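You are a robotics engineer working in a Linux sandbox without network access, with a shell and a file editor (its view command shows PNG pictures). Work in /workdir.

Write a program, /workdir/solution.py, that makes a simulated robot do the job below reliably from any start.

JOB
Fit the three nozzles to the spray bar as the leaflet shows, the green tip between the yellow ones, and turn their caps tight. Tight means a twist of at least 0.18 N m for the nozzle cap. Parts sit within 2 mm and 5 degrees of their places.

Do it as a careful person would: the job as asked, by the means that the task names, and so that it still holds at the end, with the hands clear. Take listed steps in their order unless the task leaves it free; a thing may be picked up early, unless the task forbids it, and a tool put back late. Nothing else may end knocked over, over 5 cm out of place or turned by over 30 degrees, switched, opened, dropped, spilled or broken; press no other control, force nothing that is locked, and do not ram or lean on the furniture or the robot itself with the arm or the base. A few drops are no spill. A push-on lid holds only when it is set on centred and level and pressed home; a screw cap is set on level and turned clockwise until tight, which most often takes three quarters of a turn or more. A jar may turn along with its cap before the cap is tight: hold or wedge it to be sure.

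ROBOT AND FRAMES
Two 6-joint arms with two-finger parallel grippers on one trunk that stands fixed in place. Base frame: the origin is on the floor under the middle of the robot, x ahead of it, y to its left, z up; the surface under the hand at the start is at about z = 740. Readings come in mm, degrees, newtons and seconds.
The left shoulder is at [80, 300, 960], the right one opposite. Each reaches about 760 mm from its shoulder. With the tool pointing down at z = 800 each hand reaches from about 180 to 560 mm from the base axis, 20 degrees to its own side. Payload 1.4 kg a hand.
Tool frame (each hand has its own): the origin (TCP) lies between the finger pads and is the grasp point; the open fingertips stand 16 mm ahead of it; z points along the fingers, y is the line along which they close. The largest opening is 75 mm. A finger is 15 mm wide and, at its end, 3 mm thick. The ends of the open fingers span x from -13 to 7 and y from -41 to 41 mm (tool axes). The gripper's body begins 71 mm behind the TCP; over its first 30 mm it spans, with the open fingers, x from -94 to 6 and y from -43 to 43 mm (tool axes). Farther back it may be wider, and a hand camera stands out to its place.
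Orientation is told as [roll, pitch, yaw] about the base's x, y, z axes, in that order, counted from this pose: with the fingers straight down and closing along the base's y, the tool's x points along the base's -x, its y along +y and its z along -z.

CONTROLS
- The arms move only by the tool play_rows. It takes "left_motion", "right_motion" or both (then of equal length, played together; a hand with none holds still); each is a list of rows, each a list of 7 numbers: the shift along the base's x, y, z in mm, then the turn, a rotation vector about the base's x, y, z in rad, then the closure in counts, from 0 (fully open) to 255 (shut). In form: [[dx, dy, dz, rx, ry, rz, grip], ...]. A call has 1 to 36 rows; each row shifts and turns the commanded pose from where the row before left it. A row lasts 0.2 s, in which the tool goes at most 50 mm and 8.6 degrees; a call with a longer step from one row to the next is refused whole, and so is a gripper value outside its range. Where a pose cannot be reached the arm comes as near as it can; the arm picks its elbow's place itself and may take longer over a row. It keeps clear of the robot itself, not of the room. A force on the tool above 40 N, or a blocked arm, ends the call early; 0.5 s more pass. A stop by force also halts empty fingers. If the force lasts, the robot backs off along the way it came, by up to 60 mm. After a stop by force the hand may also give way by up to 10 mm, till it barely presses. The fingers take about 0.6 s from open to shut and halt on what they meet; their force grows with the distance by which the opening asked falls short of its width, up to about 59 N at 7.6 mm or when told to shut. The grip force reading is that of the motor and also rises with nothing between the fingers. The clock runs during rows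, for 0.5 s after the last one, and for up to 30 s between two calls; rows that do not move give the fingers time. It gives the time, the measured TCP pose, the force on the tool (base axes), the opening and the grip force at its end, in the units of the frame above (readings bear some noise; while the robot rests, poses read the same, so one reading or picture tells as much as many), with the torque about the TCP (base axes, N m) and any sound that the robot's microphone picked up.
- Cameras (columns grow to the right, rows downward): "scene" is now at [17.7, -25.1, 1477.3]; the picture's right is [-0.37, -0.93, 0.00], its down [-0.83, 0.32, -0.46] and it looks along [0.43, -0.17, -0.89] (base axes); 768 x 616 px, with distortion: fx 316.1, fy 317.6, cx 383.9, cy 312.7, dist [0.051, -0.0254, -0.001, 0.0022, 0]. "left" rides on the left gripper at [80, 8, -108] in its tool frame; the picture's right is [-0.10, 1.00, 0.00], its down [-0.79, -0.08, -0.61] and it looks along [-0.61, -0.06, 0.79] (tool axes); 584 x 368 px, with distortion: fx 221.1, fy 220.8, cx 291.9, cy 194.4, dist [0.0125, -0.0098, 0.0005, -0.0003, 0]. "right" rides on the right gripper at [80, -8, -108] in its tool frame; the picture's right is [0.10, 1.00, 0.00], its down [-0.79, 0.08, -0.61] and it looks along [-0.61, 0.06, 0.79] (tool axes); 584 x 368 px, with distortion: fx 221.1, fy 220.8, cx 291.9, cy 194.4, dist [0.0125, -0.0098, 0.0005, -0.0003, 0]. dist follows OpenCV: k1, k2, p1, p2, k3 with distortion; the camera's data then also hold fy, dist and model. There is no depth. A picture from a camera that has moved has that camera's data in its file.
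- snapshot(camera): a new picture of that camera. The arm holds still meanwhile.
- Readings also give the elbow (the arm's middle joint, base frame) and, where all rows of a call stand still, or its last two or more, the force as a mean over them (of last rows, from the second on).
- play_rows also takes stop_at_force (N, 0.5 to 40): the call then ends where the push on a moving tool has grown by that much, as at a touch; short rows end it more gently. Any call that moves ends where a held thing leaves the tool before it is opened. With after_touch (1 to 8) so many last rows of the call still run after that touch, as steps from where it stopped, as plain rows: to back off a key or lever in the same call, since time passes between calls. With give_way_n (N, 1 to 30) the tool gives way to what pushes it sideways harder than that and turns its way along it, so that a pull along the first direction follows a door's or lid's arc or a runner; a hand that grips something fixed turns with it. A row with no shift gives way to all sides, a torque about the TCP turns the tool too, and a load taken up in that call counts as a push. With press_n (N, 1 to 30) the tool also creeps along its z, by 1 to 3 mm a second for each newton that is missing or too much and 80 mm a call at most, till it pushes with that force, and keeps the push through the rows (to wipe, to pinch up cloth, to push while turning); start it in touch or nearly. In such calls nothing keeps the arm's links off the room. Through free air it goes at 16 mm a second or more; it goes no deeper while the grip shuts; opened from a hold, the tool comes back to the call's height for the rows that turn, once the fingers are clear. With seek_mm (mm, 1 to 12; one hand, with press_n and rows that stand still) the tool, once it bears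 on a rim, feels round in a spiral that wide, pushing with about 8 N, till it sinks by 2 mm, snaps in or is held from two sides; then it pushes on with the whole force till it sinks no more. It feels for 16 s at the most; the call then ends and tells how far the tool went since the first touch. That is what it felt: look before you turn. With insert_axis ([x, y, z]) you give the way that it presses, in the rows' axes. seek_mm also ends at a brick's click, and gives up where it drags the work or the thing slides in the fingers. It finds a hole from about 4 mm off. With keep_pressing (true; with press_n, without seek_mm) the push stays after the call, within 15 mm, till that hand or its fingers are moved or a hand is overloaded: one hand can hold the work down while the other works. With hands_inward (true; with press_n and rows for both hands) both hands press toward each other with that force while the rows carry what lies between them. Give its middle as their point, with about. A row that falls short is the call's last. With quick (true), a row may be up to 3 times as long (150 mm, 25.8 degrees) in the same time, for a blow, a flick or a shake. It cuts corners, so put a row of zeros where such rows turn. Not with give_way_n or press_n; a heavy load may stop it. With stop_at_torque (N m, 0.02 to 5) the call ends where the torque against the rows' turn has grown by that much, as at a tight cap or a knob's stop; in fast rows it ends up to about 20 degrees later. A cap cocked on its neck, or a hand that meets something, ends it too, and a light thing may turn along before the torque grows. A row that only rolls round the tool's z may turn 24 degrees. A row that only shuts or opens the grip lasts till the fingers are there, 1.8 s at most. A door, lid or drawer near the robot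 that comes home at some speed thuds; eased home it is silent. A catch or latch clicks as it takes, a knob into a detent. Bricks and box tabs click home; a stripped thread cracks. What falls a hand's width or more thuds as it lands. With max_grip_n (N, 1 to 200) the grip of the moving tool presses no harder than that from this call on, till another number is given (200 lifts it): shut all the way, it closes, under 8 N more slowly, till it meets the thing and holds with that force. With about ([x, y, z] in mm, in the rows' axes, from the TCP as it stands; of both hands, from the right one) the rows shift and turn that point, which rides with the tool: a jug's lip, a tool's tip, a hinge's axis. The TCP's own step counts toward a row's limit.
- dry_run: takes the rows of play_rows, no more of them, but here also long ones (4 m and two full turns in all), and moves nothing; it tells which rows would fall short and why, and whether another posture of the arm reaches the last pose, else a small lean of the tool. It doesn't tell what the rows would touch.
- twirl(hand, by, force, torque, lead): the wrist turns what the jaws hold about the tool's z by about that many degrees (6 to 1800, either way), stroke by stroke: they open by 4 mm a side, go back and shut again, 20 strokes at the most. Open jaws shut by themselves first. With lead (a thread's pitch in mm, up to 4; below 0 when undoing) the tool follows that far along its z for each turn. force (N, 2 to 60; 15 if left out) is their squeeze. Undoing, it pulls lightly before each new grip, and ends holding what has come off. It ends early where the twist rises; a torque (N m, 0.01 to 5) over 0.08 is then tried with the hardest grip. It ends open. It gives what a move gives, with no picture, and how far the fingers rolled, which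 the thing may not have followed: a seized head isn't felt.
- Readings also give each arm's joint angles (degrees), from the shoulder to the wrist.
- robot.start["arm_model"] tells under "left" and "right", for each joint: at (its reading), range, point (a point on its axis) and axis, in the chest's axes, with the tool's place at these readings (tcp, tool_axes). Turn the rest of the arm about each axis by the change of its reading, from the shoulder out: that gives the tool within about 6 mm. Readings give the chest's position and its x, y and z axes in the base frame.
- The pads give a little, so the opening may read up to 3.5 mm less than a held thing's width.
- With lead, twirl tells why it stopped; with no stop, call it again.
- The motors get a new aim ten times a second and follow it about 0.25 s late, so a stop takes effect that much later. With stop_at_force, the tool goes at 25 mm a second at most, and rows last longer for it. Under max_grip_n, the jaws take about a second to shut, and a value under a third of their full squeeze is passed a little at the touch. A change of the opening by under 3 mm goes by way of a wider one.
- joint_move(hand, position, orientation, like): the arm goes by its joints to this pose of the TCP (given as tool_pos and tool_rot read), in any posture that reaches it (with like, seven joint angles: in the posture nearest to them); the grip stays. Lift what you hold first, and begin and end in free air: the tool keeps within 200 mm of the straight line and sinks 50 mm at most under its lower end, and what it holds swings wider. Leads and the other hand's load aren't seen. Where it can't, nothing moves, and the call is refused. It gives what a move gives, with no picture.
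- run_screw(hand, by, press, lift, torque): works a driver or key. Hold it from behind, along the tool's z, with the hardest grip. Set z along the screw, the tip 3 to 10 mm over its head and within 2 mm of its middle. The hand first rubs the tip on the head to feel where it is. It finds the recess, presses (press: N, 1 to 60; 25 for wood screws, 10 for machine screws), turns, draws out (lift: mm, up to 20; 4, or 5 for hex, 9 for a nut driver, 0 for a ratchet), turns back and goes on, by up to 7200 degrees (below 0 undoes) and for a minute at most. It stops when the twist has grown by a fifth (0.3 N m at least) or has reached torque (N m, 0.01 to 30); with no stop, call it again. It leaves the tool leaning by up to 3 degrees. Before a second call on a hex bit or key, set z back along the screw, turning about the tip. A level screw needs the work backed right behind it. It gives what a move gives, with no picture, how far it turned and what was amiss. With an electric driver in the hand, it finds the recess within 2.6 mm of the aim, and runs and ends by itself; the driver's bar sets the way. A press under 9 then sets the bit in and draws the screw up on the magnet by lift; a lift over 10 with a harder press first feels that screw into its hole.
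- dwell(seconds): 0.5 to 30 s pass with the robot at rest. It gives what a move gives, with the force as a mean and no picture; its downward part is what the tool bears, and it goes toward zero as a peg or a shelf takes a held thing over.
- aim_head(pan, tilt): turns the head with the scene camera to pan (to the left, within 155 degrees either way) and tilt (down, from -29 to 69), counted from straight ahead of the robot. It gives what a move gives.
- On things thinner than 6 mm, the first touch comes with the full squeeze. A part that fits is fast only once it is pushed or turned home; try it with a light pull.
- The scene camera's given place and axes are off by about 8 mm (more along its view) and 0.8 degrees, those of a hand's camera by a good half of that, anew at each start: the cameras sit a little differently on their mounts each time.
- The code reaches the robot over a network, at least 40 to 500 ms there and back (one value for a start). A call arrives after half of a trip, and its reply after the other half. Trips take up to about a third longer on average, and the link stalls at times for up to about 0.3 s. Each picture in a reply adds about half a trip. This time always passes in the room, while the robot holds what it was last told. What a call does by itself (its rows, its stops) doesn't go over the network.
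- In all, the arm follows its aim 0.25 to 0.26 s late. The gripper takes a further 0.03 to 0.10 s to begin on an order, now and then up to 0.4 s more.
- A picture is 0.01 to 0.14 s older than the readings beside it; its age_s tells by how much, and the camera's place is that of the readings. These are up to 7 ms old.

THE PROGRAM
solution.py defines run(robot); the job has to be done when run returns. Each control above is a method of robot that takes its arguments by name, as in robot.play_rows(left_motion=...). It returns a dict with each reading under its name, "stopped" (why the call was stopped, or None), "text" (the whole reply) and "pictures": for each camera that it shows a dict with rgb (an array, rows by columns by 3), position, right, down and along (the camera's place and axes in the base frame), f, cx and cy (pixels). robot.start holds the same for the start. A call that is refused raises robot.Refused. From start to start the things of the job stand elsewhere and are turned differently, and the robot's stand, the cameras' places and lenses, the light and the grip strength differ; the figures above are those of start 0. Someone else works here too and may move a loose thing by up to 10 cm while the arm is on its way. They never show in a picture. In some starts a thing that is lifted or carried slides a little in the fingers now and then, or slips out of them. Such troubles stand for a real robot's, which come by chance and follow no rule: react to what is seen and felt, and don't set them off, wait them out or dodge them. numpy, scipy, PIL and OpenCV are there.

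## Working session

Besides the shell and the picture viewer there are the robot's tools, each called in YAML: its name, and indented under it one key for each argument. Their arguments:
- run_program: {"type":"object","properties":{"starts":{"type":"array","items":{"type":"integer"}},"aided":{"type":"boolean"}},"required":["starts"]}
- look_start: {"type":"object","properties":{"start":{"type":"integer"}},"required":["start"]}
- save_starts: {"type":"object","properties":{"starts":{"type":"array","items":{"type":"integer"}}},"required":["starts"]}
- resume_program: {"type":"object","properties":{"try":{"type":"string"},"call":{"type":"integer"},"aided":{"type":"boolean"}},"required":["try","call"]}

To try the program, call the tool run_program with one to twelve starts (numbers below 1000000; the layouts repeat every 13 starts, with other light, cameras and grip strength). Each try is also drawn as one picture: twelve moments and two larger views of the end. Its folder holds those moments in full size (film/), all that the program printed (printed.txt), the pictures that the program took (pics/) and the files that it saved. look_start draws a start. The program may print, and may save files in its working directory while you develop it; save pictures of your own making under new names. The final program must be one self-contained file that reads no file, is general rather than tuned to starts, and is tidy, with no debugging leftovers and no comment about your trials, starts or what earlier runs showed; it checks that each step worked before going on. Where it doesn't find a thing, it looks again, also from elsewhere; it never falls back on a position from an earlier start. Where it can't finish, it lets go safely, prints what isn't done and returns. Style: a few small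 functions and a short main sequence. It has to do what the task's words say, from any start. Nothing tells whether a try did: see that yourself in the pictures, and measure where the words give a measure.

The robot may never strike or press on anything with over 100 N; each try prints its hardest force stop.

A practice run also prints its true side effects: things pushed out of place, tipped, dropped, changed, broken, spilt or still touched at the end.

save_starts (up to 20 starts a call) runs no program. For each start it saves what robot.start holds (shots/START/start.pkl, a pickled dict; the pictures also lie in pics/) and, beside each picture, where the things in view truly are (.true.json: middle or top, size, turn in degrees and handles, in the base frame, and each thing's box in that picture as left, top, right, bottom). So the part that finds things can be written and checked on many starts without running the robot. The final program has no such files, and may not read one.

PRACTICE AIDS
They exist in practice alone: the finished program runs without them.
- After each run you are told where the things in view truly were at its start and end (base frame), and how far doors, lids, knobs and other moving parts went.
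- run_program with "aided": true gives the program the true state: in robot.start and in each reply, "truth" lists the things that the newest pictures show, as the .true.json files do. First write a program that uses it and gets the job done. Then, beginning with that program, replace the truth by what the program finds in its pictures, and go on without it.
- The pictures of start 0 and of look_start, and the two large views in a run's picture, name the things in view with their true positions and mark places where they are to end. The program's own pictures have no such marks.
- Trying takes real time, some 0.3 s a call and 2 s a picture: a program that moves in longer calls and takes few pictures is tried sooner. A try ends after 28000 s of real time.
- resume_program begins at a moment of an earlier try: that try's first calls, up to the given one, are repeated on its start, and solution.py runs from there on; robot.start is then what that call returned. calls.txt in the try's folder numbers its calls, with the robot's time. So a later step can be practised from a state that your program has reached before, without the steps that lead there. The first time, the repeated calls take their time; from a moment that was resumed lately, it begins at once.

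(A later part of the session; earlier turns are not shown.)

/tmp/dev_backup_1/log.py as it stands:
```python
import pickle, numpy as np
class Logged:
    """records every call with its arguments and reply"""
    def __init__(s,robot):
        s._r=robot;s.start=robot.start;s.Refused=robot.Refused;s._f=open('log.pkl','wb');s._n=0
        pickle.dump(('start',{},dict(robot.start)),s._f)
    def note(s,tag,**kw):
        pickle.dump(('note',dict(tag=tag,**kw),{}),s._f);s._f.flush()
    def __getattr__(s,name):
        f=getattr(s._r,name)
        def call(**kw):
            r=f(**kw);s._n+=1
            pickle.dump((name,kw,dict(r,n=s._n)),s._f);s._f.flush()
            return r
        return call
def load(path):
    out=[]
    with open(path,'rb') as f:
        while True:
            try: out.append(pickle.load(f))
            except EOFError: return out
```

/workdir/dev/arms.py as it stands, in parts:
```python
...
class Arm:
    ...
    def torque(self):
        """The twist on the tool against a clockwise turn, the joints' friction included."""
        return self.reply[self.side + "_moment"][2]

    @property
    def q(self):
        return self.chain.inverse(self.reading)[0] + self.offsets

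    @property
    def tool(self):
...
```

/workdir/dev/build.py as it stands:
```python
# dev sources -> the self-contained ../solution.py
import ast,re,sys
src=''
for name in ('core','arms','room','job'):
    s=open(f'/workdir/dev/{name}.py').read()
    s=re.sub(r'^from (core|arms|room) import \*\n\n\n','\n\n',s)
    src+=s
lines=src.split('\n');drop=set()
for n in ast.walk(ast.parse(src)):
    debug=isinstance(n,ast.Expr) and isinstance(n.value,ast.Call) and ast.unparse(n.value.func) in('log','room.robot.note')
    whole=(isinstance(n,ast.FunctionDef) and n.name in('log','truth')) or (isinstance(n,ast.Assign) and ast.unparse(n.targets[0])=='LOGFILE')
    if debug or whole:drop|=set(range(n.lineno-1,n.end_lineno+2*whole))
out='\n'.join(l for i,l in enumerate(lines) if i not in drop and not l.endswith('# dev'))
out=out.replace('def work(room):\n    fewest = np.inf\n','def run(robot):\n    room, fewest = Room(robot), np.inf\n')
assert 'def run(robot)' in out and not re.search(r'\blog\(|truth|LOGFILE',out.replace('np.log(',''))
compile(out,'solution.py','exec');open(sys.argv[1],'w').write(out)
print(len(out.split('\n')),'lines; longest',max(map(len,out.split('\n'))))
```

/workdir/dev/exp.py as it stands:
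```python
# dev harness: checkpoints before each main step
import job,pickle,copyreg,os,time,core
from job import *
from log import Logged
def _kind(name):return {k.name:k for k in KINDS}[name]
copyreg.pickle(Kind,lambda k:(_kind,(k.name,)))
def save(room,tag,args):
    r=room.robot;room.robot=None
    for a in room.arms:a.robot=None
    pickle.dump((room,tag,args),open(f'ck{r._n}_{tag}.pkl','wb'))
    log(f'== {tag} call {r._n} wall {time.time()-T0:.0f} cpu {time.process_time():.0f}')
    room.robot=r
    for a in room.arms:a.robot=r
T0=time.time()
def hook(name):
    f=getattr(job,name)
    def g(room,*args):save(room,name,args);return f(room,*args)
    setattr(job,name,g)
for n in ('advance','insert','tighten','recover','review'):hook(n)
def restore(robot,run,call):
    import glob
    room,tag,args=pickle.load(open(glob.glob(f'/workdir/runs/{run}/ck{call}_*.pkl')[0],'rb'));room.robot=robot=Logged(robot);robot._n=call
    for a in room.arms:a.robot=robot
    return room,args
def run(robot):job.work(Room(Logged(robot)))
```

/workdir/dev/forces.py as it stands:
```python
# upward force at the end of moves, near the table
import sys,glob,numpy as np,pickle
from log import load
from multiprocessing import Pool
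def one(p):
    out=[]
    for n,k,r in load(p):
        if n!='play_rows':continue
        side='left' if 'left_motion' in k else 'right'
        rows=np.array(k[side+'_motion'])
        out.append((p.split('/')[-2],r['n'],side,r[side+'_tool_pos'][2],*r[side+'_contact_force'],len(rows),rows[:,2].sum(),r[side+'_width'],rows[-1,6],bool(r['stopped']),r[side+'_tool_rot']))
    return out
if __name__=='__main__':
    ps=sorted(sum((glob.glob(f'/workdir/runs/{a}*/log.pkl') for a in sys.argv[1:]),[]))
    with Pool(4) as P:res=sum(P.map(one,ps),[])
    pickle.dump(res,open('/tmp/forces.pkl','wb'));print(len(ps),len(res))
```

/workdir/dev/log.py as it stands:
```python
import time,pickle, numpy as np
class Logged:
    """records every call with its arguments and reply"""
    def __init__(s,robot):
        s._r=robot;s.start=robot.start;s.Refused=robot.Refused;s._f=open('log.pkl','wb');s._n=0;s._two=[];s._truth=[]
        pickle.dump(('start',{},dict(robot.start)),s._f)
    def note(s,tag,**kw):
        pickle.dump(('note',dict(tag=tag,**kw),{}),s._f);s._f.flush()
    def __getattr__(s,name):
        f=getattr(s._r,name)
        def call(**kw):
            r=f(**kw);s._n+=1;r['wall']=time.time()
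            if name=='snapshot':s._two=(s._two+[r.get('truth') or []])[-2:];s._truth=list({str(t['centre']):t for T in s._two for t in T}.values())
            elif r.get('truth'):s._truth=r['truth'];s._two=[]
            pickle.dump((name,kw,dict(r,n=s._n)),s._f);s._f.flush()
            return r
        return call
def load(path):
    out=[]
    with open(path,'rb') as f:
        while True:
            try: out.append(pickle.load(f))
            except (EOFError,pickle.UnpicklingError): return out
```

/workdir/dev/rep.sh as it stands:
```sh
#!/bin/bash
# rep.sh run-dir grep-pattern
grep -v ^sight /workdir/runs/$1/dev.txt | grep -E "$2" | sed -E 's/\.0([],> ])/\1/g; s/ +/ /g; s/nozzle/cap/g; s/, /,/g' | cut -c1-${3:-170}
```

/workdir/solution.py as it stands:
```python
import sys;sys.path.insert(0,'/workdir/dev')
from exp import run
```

run_program:
  starts: [66,67,76,115,116,118,119,313]
  aided: true

```text
start 66: the program ran to its end; ended at 1386 s after 714 calls; force stops 0; side effects: none; picture: runs/040_start66/film.png
truly, at the start (base frame, mm): blue strainer middle [689.0, 301.0, 753.0], turned 129.0 degrees; yellow nozzle tip middle [461.0, 157.0, 747.0], turned -179.0 degrees; blue strainer middle [380.0, 144.0, 753.0], turned 99.0 degrees; green nozzle tip middle [458.0, 305.0, 757.0], turned -92.0 degrees; blue strainer middle [359.0, -10.0, 753.0], turned -107.0 degrees; yellow nozzle tip middle [492.0, 136.0, 749.0], turned -103.0 degrees; nozzle cap middle [371.0, -334.0, 748.0], turned -83.0 degrees; nozzle cap middle [511.0, -586.0, 748.0], turned 126.0 degrees; nozzle cap middle [458.0, -293.0, 748.0], turned 6.0 degrees; nozzle parts holder middle [488.0, 254.0, 749.0], turned -92.0 degrees
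truly, at the end (base frame, mm): yellow nozzle tip middle [540.0, 10.0, 829.0], turned -146.0 degrees; green nozzle tip middle [540.0, -100.0, 829.0], turned -130.0 degrees; yellow nozzle tip middle [540.0, -210.0, 829.0], turned -141.0 degrees; nozzle cap middle [540.0, -100.0, 821.0], turned -79.0 degrees; nozzle cap middle [540.0, -210.0, 821.0], turned 139.0 degrees; nozzle cap middle [540.0, 10.0, 821.0], turned 11.0 degrees; nozzle parts holder middle [487.0, 254.0, 749.0], turned -92.0 degrees
All three nozzles are fitted and tight.

start 67: the program ran to its end; ended at 1313 s after 690 calls; force stops 0; side effects: none; picture: runs/040_start67/film.png
truly, at the start (base frame, mm): blue strainer middle [480.0, 185.0, 753.0], turned -137.0 degrees; yellow nozzle tip middle [581.0, 293.0, 757.0], turned -62.0 degrees; blue strainer middle [663.0, 396.0, 747.0], turned 124.0 degrees; green nozzle tip middle [397.0, 308.0, 749.0], turned 110.0 degrees; blue strainer middle [444.0, 138.0, 753.0], turned 169.0 degrees; yellow nozzle tip middle [604.0, 249.0, 757.0], turned -62.0 degrees; nozzle cap middle [384.0, -278.0, 748.0], turned -95.0 degrees; nozzle cap middle [442.0, -409.0, 748.0], turned -5.0 degrees; nozzle cap middle [470.0, -251.0, 748.0], turned -108.0 degrees; spray bar leaflet middle [716.0, -133.0, 873.0], turned -97.0 degrees
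truly, at the end (base frame, mm): yellow nozzle tip middle [540.0, 60.0, 829.0], turned -85.0 degrees; green nozzle tip middle [540.0, -50.0, 829.0], turned 71.0 degrees; yellow nozzle tip middle [540.0, -160.0, 829.0], turned -108.0 degrees; nozzle cap middle [540.0, -50.0, 821.0], turned -97.0 degrees; nozzle cap middle [540.0, -160.0, 821.0], turned 3.0 degrees; nozzle cap middle [540.0, 60.0, 821.0], turned -97.0 degrees; nozzle parts holder middle [608.0, 309.0, 749.0], turned -62.0 degrees
All three nozzles are fitted and tight.

start 76: the program ran to its end; ended at 1492 s after 720 calls; force stops 0; side effects: none; picture: runs/040_start76/film.png
truly, at the start (base frame, mm): blue strainer middle [501.0, 44.0, 753.0], turned -38.0 degrees; yellow nozzle tip middle [534.0, 424.0, 757.0], turned -105.0 degrees; blue strainer middle [436.0, 89.0, 753.0], turned 71.0 degrees; green nozzle tip middle [544.0, 529.0, 747.0], turned -6.0 degrees; blue strainer middle [607.0, 161.0, 753.0], turned 46.0 degrees; yellow nozzle tip middle [505.0, 358.0, 757.0], turned -81.0 degrees; nozzle cap middle [481.0, -109.0, 748.0], turned -104.0 degrees; nozzle cap middle [497.0, -249.0, 748.0], turned -119.0 degrees; nozzle cap middle [629.0, -211.0, 748.0], turned 176.0 degrees; nozzle parts holder middle [565.0, 416.0, 749.0], turned -105.0 degrees
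truly, at the end (base frame, mm): yellow nozzle tip middle [540.0, 210.0, 829.0], turned -128.0 degrees; green nozzle tip middle [540.0, 100.0, 829.0], turned -128.0 degrees; yellow nozzle tip middle [540.0, -10.0, 829.0], turned -118.0 degrees; nozzle cap middle [540.0, 210.0, 821.0], turned -84.0 degrees; nozzle cap middle [540.0, -10.0, 821.0], turned -119.0 degrees; nozzle cap middle [540.0, 100.0, 821.0], turned -172.0 degrees; nozzle parts holder middle [564.0, 416.0, 749.0], turned -104.0 degrees
All three nozzles are fitted and tight.

start 115: the program ran to its end; ended at 1318 s after 711 calls; force stops 0; side effects: none; picture: runs/040_start115/film.png
truly, at the start (base frame, mm): blue strainer middle [501.0, 44.0, 753.0], turned -38.0 degrees; yellow nozzle tip middle [534.0, 424.0, 757.0], turned -105.0 degrees; blue strainer middle [436.0, 89.0, 753.0], turned 71.0 degrees; green nozzle tip middle [544.0, 529.0, 747.0], turned -6.0 degrees; blue strainer middle [607.0, 161.0, 753.0], turned 46.0 degrees; yellow nozzle tip middle [505.0, 358.0, 757.0], turned -81.0 degrees; nozzle cap middle [481.0, -109.0, 748.0], turned -104.0 degrees; nozzle cap middle [497.0, -249.0, 748.0], turned -119.0 degrees; nozzle cap middle [629.0, -211.0, 748.0], turned 176.0 degrees; nozzle parts holder middle [565.0, 416.0, 749.0], turned -105.0 degrees
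truly, at the end (base frame, mm): yellow nozzle tip middle [540.0, 210.0, 829.0], turned -130.0 degrees; green nozzle tip middle [540.0, 100.0, 829.0], turned -97.0 degrees; yellow nozzle tip middle [540.0, -10.0, 829.0], turned -120.0 degrees; nozzle cap middle [540.0, 210.0, 821.0], turned -90.0 degrees; nozzle cap middle [540.0, -10.0, 821.0], turned -122.0 degrees; nozzle cap middle [540.0, 100.0, 821.0], turned -172.0 degrees; nozzle parts holder middle [564.0, 416.0, 749.0], turned -105.0 degrees
Setback: the cap does not sit in its socket
All three nozzles are fitted and tight.

start 116: the program ran to its end; ended at 1188 s after 659 calls; force stops 0; side effects: none; picture: runs/040_start116/film.png
truly, at the start (base frame, mm): blue strainer middle [486.0, -12.0, 753.0], turned -108.0 degrees; yellow nozzle tip middle [405.0, 252.0, 757.0], turned -62.0 degrees; blue strainer middle [628.0, 187.0, 753.0], turned 12.0 degrees; green nozzle tip middle [382.0, 296.0, 757.0], turned -62.0 degrees; blue strainer middle [433.0, -159.0, 753.0], turned 124.0 degrees; yellow nozzle tip middle [468.0, 37.0, 749.0], turned -102.0 degrees; nozzle cap middle [472.0, -384.0, 748.0], turned -106.0 degrees; nozzle cap middle [341.0, -353.0, 748.0], turned 68.0 degrees; nozzle cap middle [673.0, -377.0, 748.0], turned -79.0 degrees; nozzle parts holder middle [433.0, 267.0, 749.0], turned -62.0 degrees
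truly, at the end (base frame, mm): yellow nozzle tip middle [540.0, 10.0, 829.0], turned -85.0 degrees; green nozzle tip middle [540.0, -100.0, 829.0], turned -100.0 degrees; yellow nozzle tip middle [540.0, -210.0, 829.0], turned -103.0 degrees; nozzle cap middle [540.0, -210.0, 821.0], turned -109.0 degrees; nozzle cap middle [540.0, 10.0, 821.0], turned 83.0 degrees; nozzle cap middle [540.0, -100.0, 821.0], turned -75.0 degrees; nozzle parts holder middle [433.0, 267.0, 749.0], turned -62.0 degrees
All three nozzles are fitted and tight.

start 118: the program ran to its end; ended at 1538 s after 797 calls; force stops 0; side effects: none; picture: runs/040_start118/film.png
truly, at the start (base frame, mm): blue strainer middle [689.0, 301.0, 753.0], turned 129.0 degrees; yellow nozzle tip middle [461.0, 157.0, 747.0], turned -179.0 degrees; blue strainer middle [380.0, 144.0, 753.0], turned 99.0 degrees; green nozzle tip middle [458.0, 305.0, 757.0], turned -92.0 degrees; blue strainer middle [359.0, -10.0, 753.0], turned -107.0 degrees; yellow nozzle tip middle [492.0, 136.0, 749.0], turned -103.0 degrees; nozzle cap middle [371.0, -334.0, 748.0], turned -83.0 degrees; nozzle cap middle [511.0, -586.0, 748.0], turned 126.0 degrees; nozzle cap middle [458.0, -293.0, 748.0], turned 6.0 degrees; nozzle parts holder middle [488.0, 254.0, 749.0], turned -92.0 degrees
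truly, at the end (base frame, mm): yellow nozzle tip middle [540.0, 10.0, 829.0], turned -166.0 degrees; green nozzle tip middle [540.0, -100.0, 829.0], turned -130.0 degrees; yellow nozzle tip middle [540.0, -210.0, 829.0], turned -141.0 degrees; nozzle cap middle [540.0, -100.0, 821.0], turned -78.0 degrees; nozzle cap middle [540.0, -210.0, 821.0], turned 146.0 degrees; nozzle cap middle [540.0, 10.0, 821.0], turned 11.0 degrees; nozzle parts holder middle [487.0, 254.0, 749.0], turned -92.0 degrees
Setback: the blue strainer does not go in
All three nozzles are fitted and tight.

start 119: the program ran to its end; ended at 1298 s after 684 calls; force stops 0; side effects: none; picture: runs/040_start119/film.png
truly, at the start (base frame, mm): blue strainer middle [480.0, 185.0, 753.0], turned -137.0 degrees; yellow nozzle tip middle [581.0, 294.0, 757.0], turned -62.0 degrees; blue strainer middle [663.0, 396.0, 747.0], turned 124.0 degrees; green nozzle tip middle [396.0, 308.0, 749.0], turned 110.0 degrees; blue strainer middle [443.0, 138.0, 753.0], turned 169.0 degrees; yellow nozzle tip middle [604.0, 250.0, 757.0], turned -62.0 degrees; nozzle cap middle [384.0, -278.0, 748.0], turned -95.0 degrees; nozzle cap middle [442.0, -409.0, 748.0], turned -5.0 degrees; nozzle cap middle [470.0, -251.0, 748.0], turned -108.0 degrees
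truly, at the end (base frame, mm): yellow nozzle tip middle [540.0, 60.0, 829.0], turned -87.0 degrees; green nozzle tip middle [540.0, -50.0, 829.0], turned 71.0 degrees; yellow nozzle tip middle [540.0, -160.0, 829.0], turned -108.0 degrees; nozzle cap middle [540.0, -50.0, 821.0], turned -96.0 degrees; nozzle cap middle [540.0, -160.0, 821.0], turned -2.0 degrees; nozzle cap middle [540.0, 60.0, 821.0], turned -102.0 degrees; nozzle parts holder middle [608.0, 309.0, 749.0], turned -62.0 degrees
All three nozzles are fitted and tight.

start 313: the program ran to its end; ended at 1492 s after 713 calls; force stops 0; side effects: none; picture: runs/040_start313/film.png
truly, at the start (base frame, mm): blue strainer middle [689.0, 301.0, 753.0], turned 129.0 degrees; yellow nozzle tip middle [461.0, 157.0, 747.0], turned -179.0 degrees; blue strainer middle [380.0, 144.0, 753.0], turned 99.0 degrees; green nozzle tip middle [458.0, 305.0, 757.0], turned -92.0 degrees; blue strainer middle [359.0, -10.0, 753.0], turned -107.0 degrees; yellow nozzle tip middle [492.0, 136.0, 749.0], turned -103.0 degrees; nozzle cap middle [371.0, -334.0, 748.0], turned -83.0 degrees; nozzle cap middle [511.0, -586.0, 748.0], turned 126.0 degrees; nozzle cap middle [458.0, -293.0, 748.0], turned 6.0 degrees; nozzle parts holder middle [488.0, 254.0, 749.0], turned -92.0 degrees
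truly, at the end (base frame, mm): yellow nozzle tip middle [540.0, 10.0, 829.0], turned 62.0 degrees; green nozzle tip middle [540.0, -100.0, 829.0], turned -131.0 degrees; yellow nozzle tip middle [540.0, -211.0, 829.0], turned -135.0 degrees; nozzle cap middle [540.0, -100.0, 821.0], turned -81.0 degrees; nozzle cap middle [540.0, -210.0, 821.0], turned 147.0 degrees; nozzle cap middle [540.0, 10.0, 821.0], turned 13.0 degrees; nozzle parts holder middle [488.0, 254.0, 749.0], turned -92.0 degrees
Setback: the yellow tip is no longer where it was
All three nozzles are fitted and tight.
```

```bash
cd /workdir; cp dev/final_035.txt solution.py; cd dev
echo "--- 115"; ./rep.sh 040_start115 "==|load|miss|down|sought|seat|TROUBLE|review" 150 | grep -B11 -A7 TROUBLE
echo "--- 118"; ./rep.sh 040_start118 "==|width|load|miss|down|sought|seat|TROUBLE|review" 150 | grep -B30 -A3 TROUBLE
```

```text
--- 115
 down [0.19 0.65 3.54] <green [540,100,829] t0 y-95> <cap [540,100,827] t0 y-146>
 seat fit 0.65 85.55 [ 0.82 0.76 -5.55] [-0.51 -3.05]
 seated <green [540,100,829] t0 y-95> <cap [540,100,827] t0 y-146>
== advance call 457 wall 1034 cpu 120
== insert call 479 wall 1074 cpu 127
 load 0.94 68 [-2.21 -0.75 28.72] [ 0.95 -0.85] moved [-0.91 -0.15 0.47] <yellow [541,-10,829] t0 y-118> <cap [538,-11,861] t1 y-96>
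 miss [0.5 0.97 1.27] <yellow [541,-10,829] t0 y-118> <cap [540,-11,840] t1 y-96>
 load 0.89 61 [ 0.73 -0.52 8.52] [-0.44 -0.24] moved [ 0.71 0.6 -0.6 ] <yellow [541,-10,829] t0 y-118> <cap [540,-11,840] t1 y-96>
 miss [ 0.1 -0.1 -1.24] <yellow [540,-10,829] t0 y-117> <cap [540,-11,838] t1 y-96>
 down [0.02 0.25 4.22] <yellow [540,-10,829] t0 y-118> <cap [540,-10,827] t0 y-96>
 seat fit 0.67 89 [ 1.31 0.64 -6.23] [ 1.46 -6.36]
TROUBLE the cap does not sit in its socket
== recover call 498 wall 1107 cpu 129
== review call 503 wall 1112 cpu 129
 seat fit 0.75 99 [-0.52 0.14 -7.48] [-1.61 1.67]
review cap 2 3 <yellow [540,-10,829] t0 y-118> <cap [540,-10,827] t0 y-96>
== tighten call 514 wall 1137 cpu 132
 seat fit 0.52 68 [ 0.44 -0.21 -5.57] [-0.4 -0.15]
 seat fit 0.85 112.69 [ 0.22 -0.26 -11.48] [ 0.15 -0.35]
--- 118
== advance call 50 wall 123 cpu 21
 width 15.6 [ 4.11 -1.68 12.34] <blue s [689,303,754] t1 y129>
== insert call 77 wall 177 cpu 27
 load 0.69 66 [ 0.15 -1.12 34.37] [-1.52 -1.13] moved [-0.85 0.76 0.55] <blue s [540,9,871] t2 y99>
 miss [ 0.49 -0.05 0.12] <blue s [541,9,845] t2 y99>
 load 0.64 58 [ 0.69 -1.06 8.32] [-0.58 0.28] moved [-0.47 0.37 0.49] <blue s [541,9,845] t2 y99>
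 miss [-0.62 -0.4 1.82] <blue s [539,10,845] t2 y99>
 down [0.91 0.11 7.11] <blue s [541,10,829] t2 y99>
 load 0.65 40 [-2.26 1.71 -1.11] [-0.02 -0.16] moved [ 0.35 -0.35 -1.1 ] <blue s [538,12,837] t2 y99>
 miss [ 1.02 -0.03 -0.25] <blue s [541,10,846] t1 y99>
 load 0.69 66 [0.87 0.5 8.14] [-0.43 0.21] moved [-0.15 0.25 1.14] <blue s [541,11,845] t1 y99>
 miss [-0. 0.13 -1.76] <blue s [540,10,843] t1 y99>
 down [ 0.47 -0.68 6.03] <blue s [541,9,829] t1 y99>
 sought [ 0.32 -1.61 6.74] <blue s [541,9,829] t1 y98>
 load 0.61 59 [ 0.29 -0.7 7.42] [-2.28 1.51] moved [ 0.29 -0.17 -0.65] <blue s [539,10,845] t1 y98>
 miss [-0.34 0.79 0.05] <blue s [539,10,847] t4 y99>
 load 0.59 56 [-0.61 -0.17 8.64] [-0.25 0.16] moved [ 0.02 0.01 -0.06] <blue s [539,11,846] t4 y99>
 miss [-1.46 -0.5 0.84] <blue s [538,10,845] t4 y99>
 miss [ 1.22 -0.17 -0.88] <blue s [541,11,844] t4 y99>
 miss [0.03 0.5 0.93] <blue s [540,11,846] t3 y99>
 down [ 0.48 -0.19 6.61] <blue s [540,11,829] t3 y99>
 sought [-0.15 -1.32 6.94] <blue s [541,10,829] t1 y98>
 load 0.65 63 [ 0.65 -0.29 5.68] [-4.03 2.13] moved [ 0.52 -0.35 -0.19] <blue s [539,11,843] t0 y98> <blue s [539,11,844] t0 y98>
 miss [-0.33 -0.97 0.1 ] <blue s [538,9,846] t4 y99>
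 load 0.63 60 [-0.83 -1.78 8.35] [-0.45 0.21] moved [-0. -0.04 0. ] <blue s [538,9,846] t4 y99>
 miss [0.26 0.15 0.54] <blue s [539,11,846] t4 y99>
 down [ 2.42 -0.72 5.8 ] <blue s [541,10,829] t3 y99>
 sought [ 2.44 -1.05 6.44] <blue s [542,10,830] t2 y98>
TROUBLE the blue strainer does not go in
== recover call 135 wall 365 cpu 32
 set down 1.01 [470. 400. 751.] 5 [ 0.8 -0.17 -2.59]
 set down 1.01 [470. 400. 751.] 9 [ 1.2 0.04 -3.01]
```

```bash
cd /workdir/dev; python3 forces.py 040; python3 - <<'E'
import pickle,numpy as np
R=pickle.load(open('/tmp/forces.pkl','rb'))
F=np.array([r[4:7] for r in R]);m=np.linalg.norm(F,axis=1)
print('force 50/90/99/max',np.percentile(m,[50,90,99,100]).round(1))
E
cat ../runs/040_*/dev.txt | grep -c "fingers missed"; for r in 66 67 76 115 116 118 119 313; do python3 - ../runs/040_start$r/dev.txt <<'E'
import sys,re,numpy as np
lying=False
for l in open(sys.argv[1]):
    if l.startswith('inspect'):
        ax=np.array(re.findall(r'\[([^\]]*)\]',l)[1].split(),float);lying=abs(ax[2])<.7;n=0
    if l.startswith('  pick '):n+=1;last=re.findall(r'\[([^\]]*)\]',l)
    if l.startswith('  eased') and lying:e=re.findall(r'\[([^\]]*)\]',l)
    if l.startswith('  width') and lying:
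        z=lambda s:float(s.split()[2])
        print(sys.argv[1].split('start')[1][:-8],'looks',n,'miss z',z(last[0]),'Fz',z(last[3]),'->',z(e[0]),'rose %.1f'%(z(e[1])-z(last[1])),'width',l.split()[1])
E
done
```

```text
8 4003
force 50/90/99/max [ 2.9  7.2 10.5 32.2]
0
66 looks 3 miss z -1.21 Fz 2.1 -> 1.1 rose 0.3 width 18.5
66 looks 3 miss z 0.65 Fz 1.0 -> 0.4 rose 0.3 width 15.6
67 looks 3 miss z -0.57 Fz 2.9 -> 0.0 rose 1.1 width 10.9
67 looks 3 miss z -0.42 Fz 2.9 -> 0.1 rose 0.5 width 15.4
76 looks 3 miss z -0.76 Fz 2.8 -> -0.9 rose 1.3 width 15.6
76 looks 3 miss z -1.3 Fz 1.8 -> 0.5 rose 0.5 width 15.6
115 looks 3 miss z -0.75 Fz 1.1 -> -0.2 rose 0.5 width 15.5
115 looks 3 miss z 0.32 Fz 1.2 -> -0.7 rose 0.2 width 15.9
118 looks 4 miss z -0.22 Fz 1.0 -> -1.7 rose 0.4 width 18.6
118 looks 3 miss z -0.35 Fz 1.5 -> 0.4 rose 0.4 width 15.6
119 looks 4 miss z -0.9 Fz 1.6 -> -1.2 rose 0.9 width 15.6
119 looks 3 miss z -0.99 Fz 3.5 -> -0.2 rose 0.8 width 15.6
313 looks 3 miss z -0.55 Fz 2.7 -> -0.2 rose 0.4 width 18.9
313 looks 3 miss z -0.53 Fz 2.5 -> -0.8 rose 0.2 width 11.1
```

```bash
cd /workdir/dev; python3 - <<'E'
import pickle,numpy as np,glob,re
R=pickle.load(open('/tmp/forces.pkl','rb'))
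for r in R:
    if np.linalg.norm(r[4:7])>16:print(r[0],r[1],r[2],np.round(r[3:11],0))
rows=[]
for f in sorted(glob.glob('../runs/0[2-4][1480]_*/dev.txt')):
    kind=None
    for l in open(f):
        if l.startswith('plan'):kind=l.split()[2];tilt=l.split()[-2]
        if l.startswith('  width'):c=np.array(re.findall(r'\[([^\]]*)\]',l)[0].split(),float);first=True
        if l.startswith('   down') and kind=='strainer' and first:
            first=False
            try:t=np.radians(float(tilt))
            except ValueError:continue
            m=np.array(re.findall(r'\[([^\]]*)\]',l)[0].split(),float)
            zs=[float(x.split(',')[2]) for x in re.findall(r'<blue s \[([^\]]*)\]',l)]
            tip=13.15-((13-c[2])*np.cos(t)+(7-c[0])*np.sin(t))
            rows.append((f.split('/')[2],round(tip,1),m[2],max(zs) if zs else 0))
A=np.array([r[1:] for r in rows]);print(len(A),'fingertip over foot',np.percentile(A[:,0],[0,5,50,95,100]),'miss',np.percentile(A[:,1],[0,5,50,90,95,100]).round(1))
print([r for r in rows if r[2]>3.5 or r[1]<13.5])
E
./rep.sh 040_start118 "inspect|plan|seen|pick|eased|width" 150 | head -16
```

```text
040_start67 70 left [764. -15.   3.  28.   3.  -2.  11. 255.]
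169 fingertip over foot [10.8  14.14 16.   17.9  18.9 ] miss [-0.7  0.3  2.3  4.5  6.7  8. ]
[('020_start53', np.float64(14.3), np.float64(3.81), 826.0), ('020_start53', np.float64(15.4), np.float64(7.6), 830.0), ('020_start53', np.float64(14.3), np.float64(3.58), 825.0), ('020_start63', np.float64(16.8), np.float64(7.6), 829.0), ('020_start64', np.float64(14.8), np.float64(3.65), 825.0), ('020_start73', np.float64(15.7), np.float64(4.56), 830.0), ('021_start112', np.float64(15.1), np.float64(3.87), 825.0), ('021_start66', np.float64(14.8), np.float64(3.54), 825.0), ('021_start67', np.float64(18.9), np.float64(7.0), 829.0), ('021_start67', np.float64(16.1), np.float64(6.72), 829.0), ('021_start67', np.float64(15.6), np.float64(7.0), 830.0), ('021_start76', np.float64(13.8), np.float64(5.73), 827.0), ('021_start99', np.float64(14.5), np.float64(4.85), 827.0), ('028_start114', np.float64(17.5), np.float64(3.51), 827.0), ('028_start115', np.float64(12.0), np.float64(5.86), 828.0), ('028_start120', np.float64(13.9), np.float64(5.58), 831.0), ('028_start120', np.float64(16.3), np.float64(4.26), 830.0), ('028_start121', np.float64(14.7), np.float64(4.0), 828.0), ('028_start121', np.float64(17.5), np.float64(4.44), 828.0), ('034_start118', np.float64(14.1), np.float64(4.25), 826.0), ('034_start120', np.float64(15.0), np.float64(6.64), 829.0), ('034_start121', np.float64(15.3), np.float64(4.16), 829.0), ('034_start121', np.float64(13.8), np.float64(4.23), 827.0), ('034_start209', np.float64(13.8), np.float64(4.52), 826.0), ('034_start209', np.float64(17.3), np.float64(7.41), 829.0), ('034_start313', np.float64(14.0), np.float64(4.13), 826.0), ('034_start4004', np.float64(14.8), np.float64(3.99), 826.0), ('034_start4004', np.float64(15.5), np.float64(7.5), 829.0), ('034_start60',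 np.float64(14.7), np.float64(3.84), 825.0), ('034_start73', np.float64(15.1), np.float64(4.65), 829.0), ('040_start118', np.float64(10.8), np.float64(7.11), 829.0), ('040_start66', np.float64(15.3), np.float64(7.96), 830.0), ('040_start76', np.float64(14.7), np.float64(3.76), 827.0)]
inspect blue strainer 1.02 [686.06 307.05 751.48] [-0.02 -0.01 1. ] <blue s [689,301,753] t0 y129>
plan blue strainer [686.06 307.05 751.48] -> 0 1.2 left 0 40 True
 seen 0.96 [687.13 308.03 750.95]
 pick 15 [ 0.46 0.94 -35.04] [682.37 307.1 818.8 ] [0. 0. 0.] [ 3.8 -0.6 0.2] 54.23
 seen 0.98 [686.72 308.17 750.25]
 pick 0 [ -1.73 0.87 -19.35] [684.13 307.33 787.4 ] [ 0.97 -0.53 2.73] [1. 0.3 1.2] 40.04
 seen 0.82 [686.51 308.11 750.78]
 pick 0 [2.27 0.15 2.69] [679.86 307.95 765.9 ] [-0.92 -0.72 1.11] [-4.6 -0.3 1.5] 18.42
 seen 0.83 [686.14 308.01 750.68]
 pick 0 [ 1.27 -1.55 2.78] [680.44 309.55 765.71] [-2.2 0.37 -1.05] [-9. -0.6 1.7] 18.28
 seen 0.91 [686.31 307.94 750.86]
 pick 0 [-1.96 1.01 -3.86] [683.77 306.92 772.54] [-0.65 -0.43 1.95] [-1.5 -0.6 1.7] 25.14
 seen 0.84 [686.38 307.8 750.87]
 pick 0 [-1.46 -0.71 0.85] [683.29 308.51 767.83] [ 0.46 -0.01 1.32] [-1.2 -0.6 1.8] 20.43
 eased [-1.2 -0.6 1.8] [683.29 308.51 767.83]
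 width 15.6 [ 4.11 -1.68 12.34] <blue s [689,303,754] t1 y129>
```

```bash
cd /workdir/dev; ./rep.sh 040_start67 "plan|eased|width|set down|stands" 150 | head -8; python3 - <<'E'
from log import load
import numpy as np
np.set_printoptions(precision=1,suppress=True,linewidth=200)
for n,k,r in load('/workdir/runs/040_start67/log.pkl'):
    if n=='play_rows' and 67<=r['n']<=74:
        print(r['n'],len(k['left_motion']),np.array(k['left_motion'])[:,:3].sum(0),k['left_motion'][-1][6],r['left_tool_pos'],r['left_contact_force'],r['left_width'],r['left_joint angles'][3])
    if r.get('n',0)>74:break
import pickle
R=pickle.load(open('/tmp/forces.pkl','rb'))
print(sorted([round(float(np.linalg.norm(r[4:7])),1) for r in R if r[3]<790 and r[10]==255 and r[8]<0])[::-1][:14])
E
grep -h "set down" ../runs/0{21,28,34,40}_*/dev.txt | sed -E 's/ +/ /g' | awk -F']' '{print $2}' | awk '{print $1}' | sort | uniq -c; grep -n "def set_down" -A22 job.py
```

```text
plan blue strainer [645.39 425.13 745.88] -> 0 14.83 left 31.73 40 False
 eased [4.1 0.4 0. ] [640.25 423.21 754.06]
 width 10.9 [ 1.22 1.78 10.57] 
 set down 9.86 [335. 250. 751.] 5 [-2.81 0.8 -1.65]
 set down 9.86 [335. 250. 751.] 9 [-2.89 1.16 -2.32]
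 stands <blue s [346,238,747] t84 y82>
plan blue strainer [333.66 249.55 747.42] -> 0 6.07 left -10.38 -30 False
 eased [ 0.3 -0.8 0.1] [332.54 250.51 756.63]
67 6 [ 1.2 -0.6 49.4] 255 [655.7, 397.6, 801.6] [-0.6, -0.3, -3.3] 10.9 66.8
68 12 [-318.8 -162.5  -19.6] 255 [340.7, 236.4, 794.4] [1.5, -0.2, -2.4] 10.9 162.3
69 10 [ -3.   -0.1 -38.5] 255 [339.7, 236.0, 765.1] [-5.9, 2.1, 14.3] 10.9 164.2
70 3 [ 4.6 -1.  -2.1] 255 [339.6, 236.4, 764.5] [-14.6, 3.4, 28.5] 10.9 164.5
71 1 [-4.1  2.3  8.3] 255 [339.6, 236.6, 765.7] [-2.1, 0.2, 4.3] 10.6 164.6
72 2 [0. 0. 0.] 143 [338.6, 232.3, 766.4] [-2.9, -1.2, 4.7] 32.6 164.8
73 6 [ 1.  -4.6 45.8] 143 [337.1, 231.6, 808.5] [0.2, -0.4, -3.1] 32.6 162.9
74 12 [-72.4 247.8 181. ] 143 [267.9, 479.2, 988.7] [0.6, -0.9, -0.8] 32.6 95.1
[32.2, 15.6, 9.4, 8.0, 7.9, 7.9, 7.3, 7.2, 6.8, 6.7, 6.6, 6.4, 6.3, 6.1]
      1 -0.0
      1 -30.0
      1 15.0
      2 20.0
      1 25.0
      3 35.0
      3 45.0
     21 5
     14 50.0
      6 9
271:def set_down(room, arm, fitter):
272-    """Puts the load on a free spot of the table, standing if it can."""
273-    load = arm.load
274-    spot, R, cost = placings(room, arm, fitter, load.pose[None, :3, 2], load.kind)
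275-    if not len(spot):
276-        raise Trouble(f"there is no room for the {load.kind.name}")
277-    spot, R = spot[cost.argmin()], R[cost.argmin()]
278-    lowest = (np.vstack([load.rims(), FINGER_CORNERS]) @ R.T)[:, 2].min()
279-    goal = frame((spot - R @ PAD) * (1, 1, 0) + (TABLE - lowest) * Z, R)
280-    room.park(room.other(arm))
281-    room.travel(arm, shifted(goal, 30 * Z))
282-    for depth in (5, 9, 13, 17):
283-        arm.slide(shifted(goal, -depth * Z), 25)
284-        log("  set down", cost.min(), spot, depth, gap(arm.tool, goal)[:3])
285-        if arm.tool[2, 3] - goal[2, 3] + depth > 3.5:
286-            break
287-    room.parts.append(Part(load.kind, arm.tool @ load.pose))
288-    arm.release(arm.opening + 22)
289-    log("  stands", truth(room, spot))
290-
291-
292-# ---------------------------------------------------------------- fitting a part
293-
```

```bash
cd /workdir/dev; python3 - <<'E'
def sub(f,a,b):
    s=open(f).read();assert s.count(a)==1,(f,a,s.count(a));open(f,'w').write(s.replace(a,b))
sub('arms.py','''        return self.reply[self.side + "_moment"][2]
''','''        return self.reply[self.side + "_moment"][2]

    @property
    def support(self):
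        """The upward force on the tool, the joints' friction included."""
        return self.reply[self.side + "_contact_force"][2]
''')
sub('job.py',"goal[2, 3] + depth > 3.5:","goal[2, 3] + depth > 3.5 or arm.support > 10:")
E
python3 build.py ../solution.py; cp ../solution.py final_041.txt; diff final_035.txt final_041.txt; python3 -m pyflakes ../solution.py 2>&1 | head -3; grep -n -E "open\(|pickle|truth|/workdir|import " ../solution.py
```

```text
1633 lines; longest 120
435a436
> DIVE = 3.0                                   # the most by which a stroke is aimed below its goal
529a531,535
>     def support(self):
>         """The upward force on the tool, the joints' friction included."""
>         return self.reply[self.side + "_contact_force"][2]
> 
>     @property
610c616
<         self.lag = np.clip(self.lag + free * np.clip(0.75 * miss, -3, 3), -8, 8)
---
>         self.lag = np.clip(self.lag + free * np.clip(0.75 * miss, -3, 3), -8, (8, 8, DIVE))
1241c1247
<     arm.way, seen = way, False
---
>     arm.way, seen, slack = way, False, 1.5
1252,1253c1258,1260
<         if (np.abs(miss) < (2.0, 1.5, 1.5)).all():
<             break
---
>         if (np.abs(miss) < (2.0, 1.5, slack)).all():
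>             return
>         slack = 8 if part.lying and arm.lag[2] > DIVE / 2 else 1.5      # only the table stops a stroke aimed that low
1264a1272,1273
>     if part.lying:
>         arm.play([arm.reading])      # fingers that press on the table would jam as they shut
1287c1296
<         if arm.tool[2, 3] - goal[2, 3] + depth > 3.5:
---
>         if arm.tool[2, 3] - goal[2, 3] + depth > 3.5 or arm.support > 10:
python3.13: No module named pyflakes
7:import copy
8:import itertools
9:from dataclasses import dataclass, replace
11:import cv2
12:import numpy as np
13:from scipy.optimize import least_squares
14:from scipy.spatial.transform import Rotation
```

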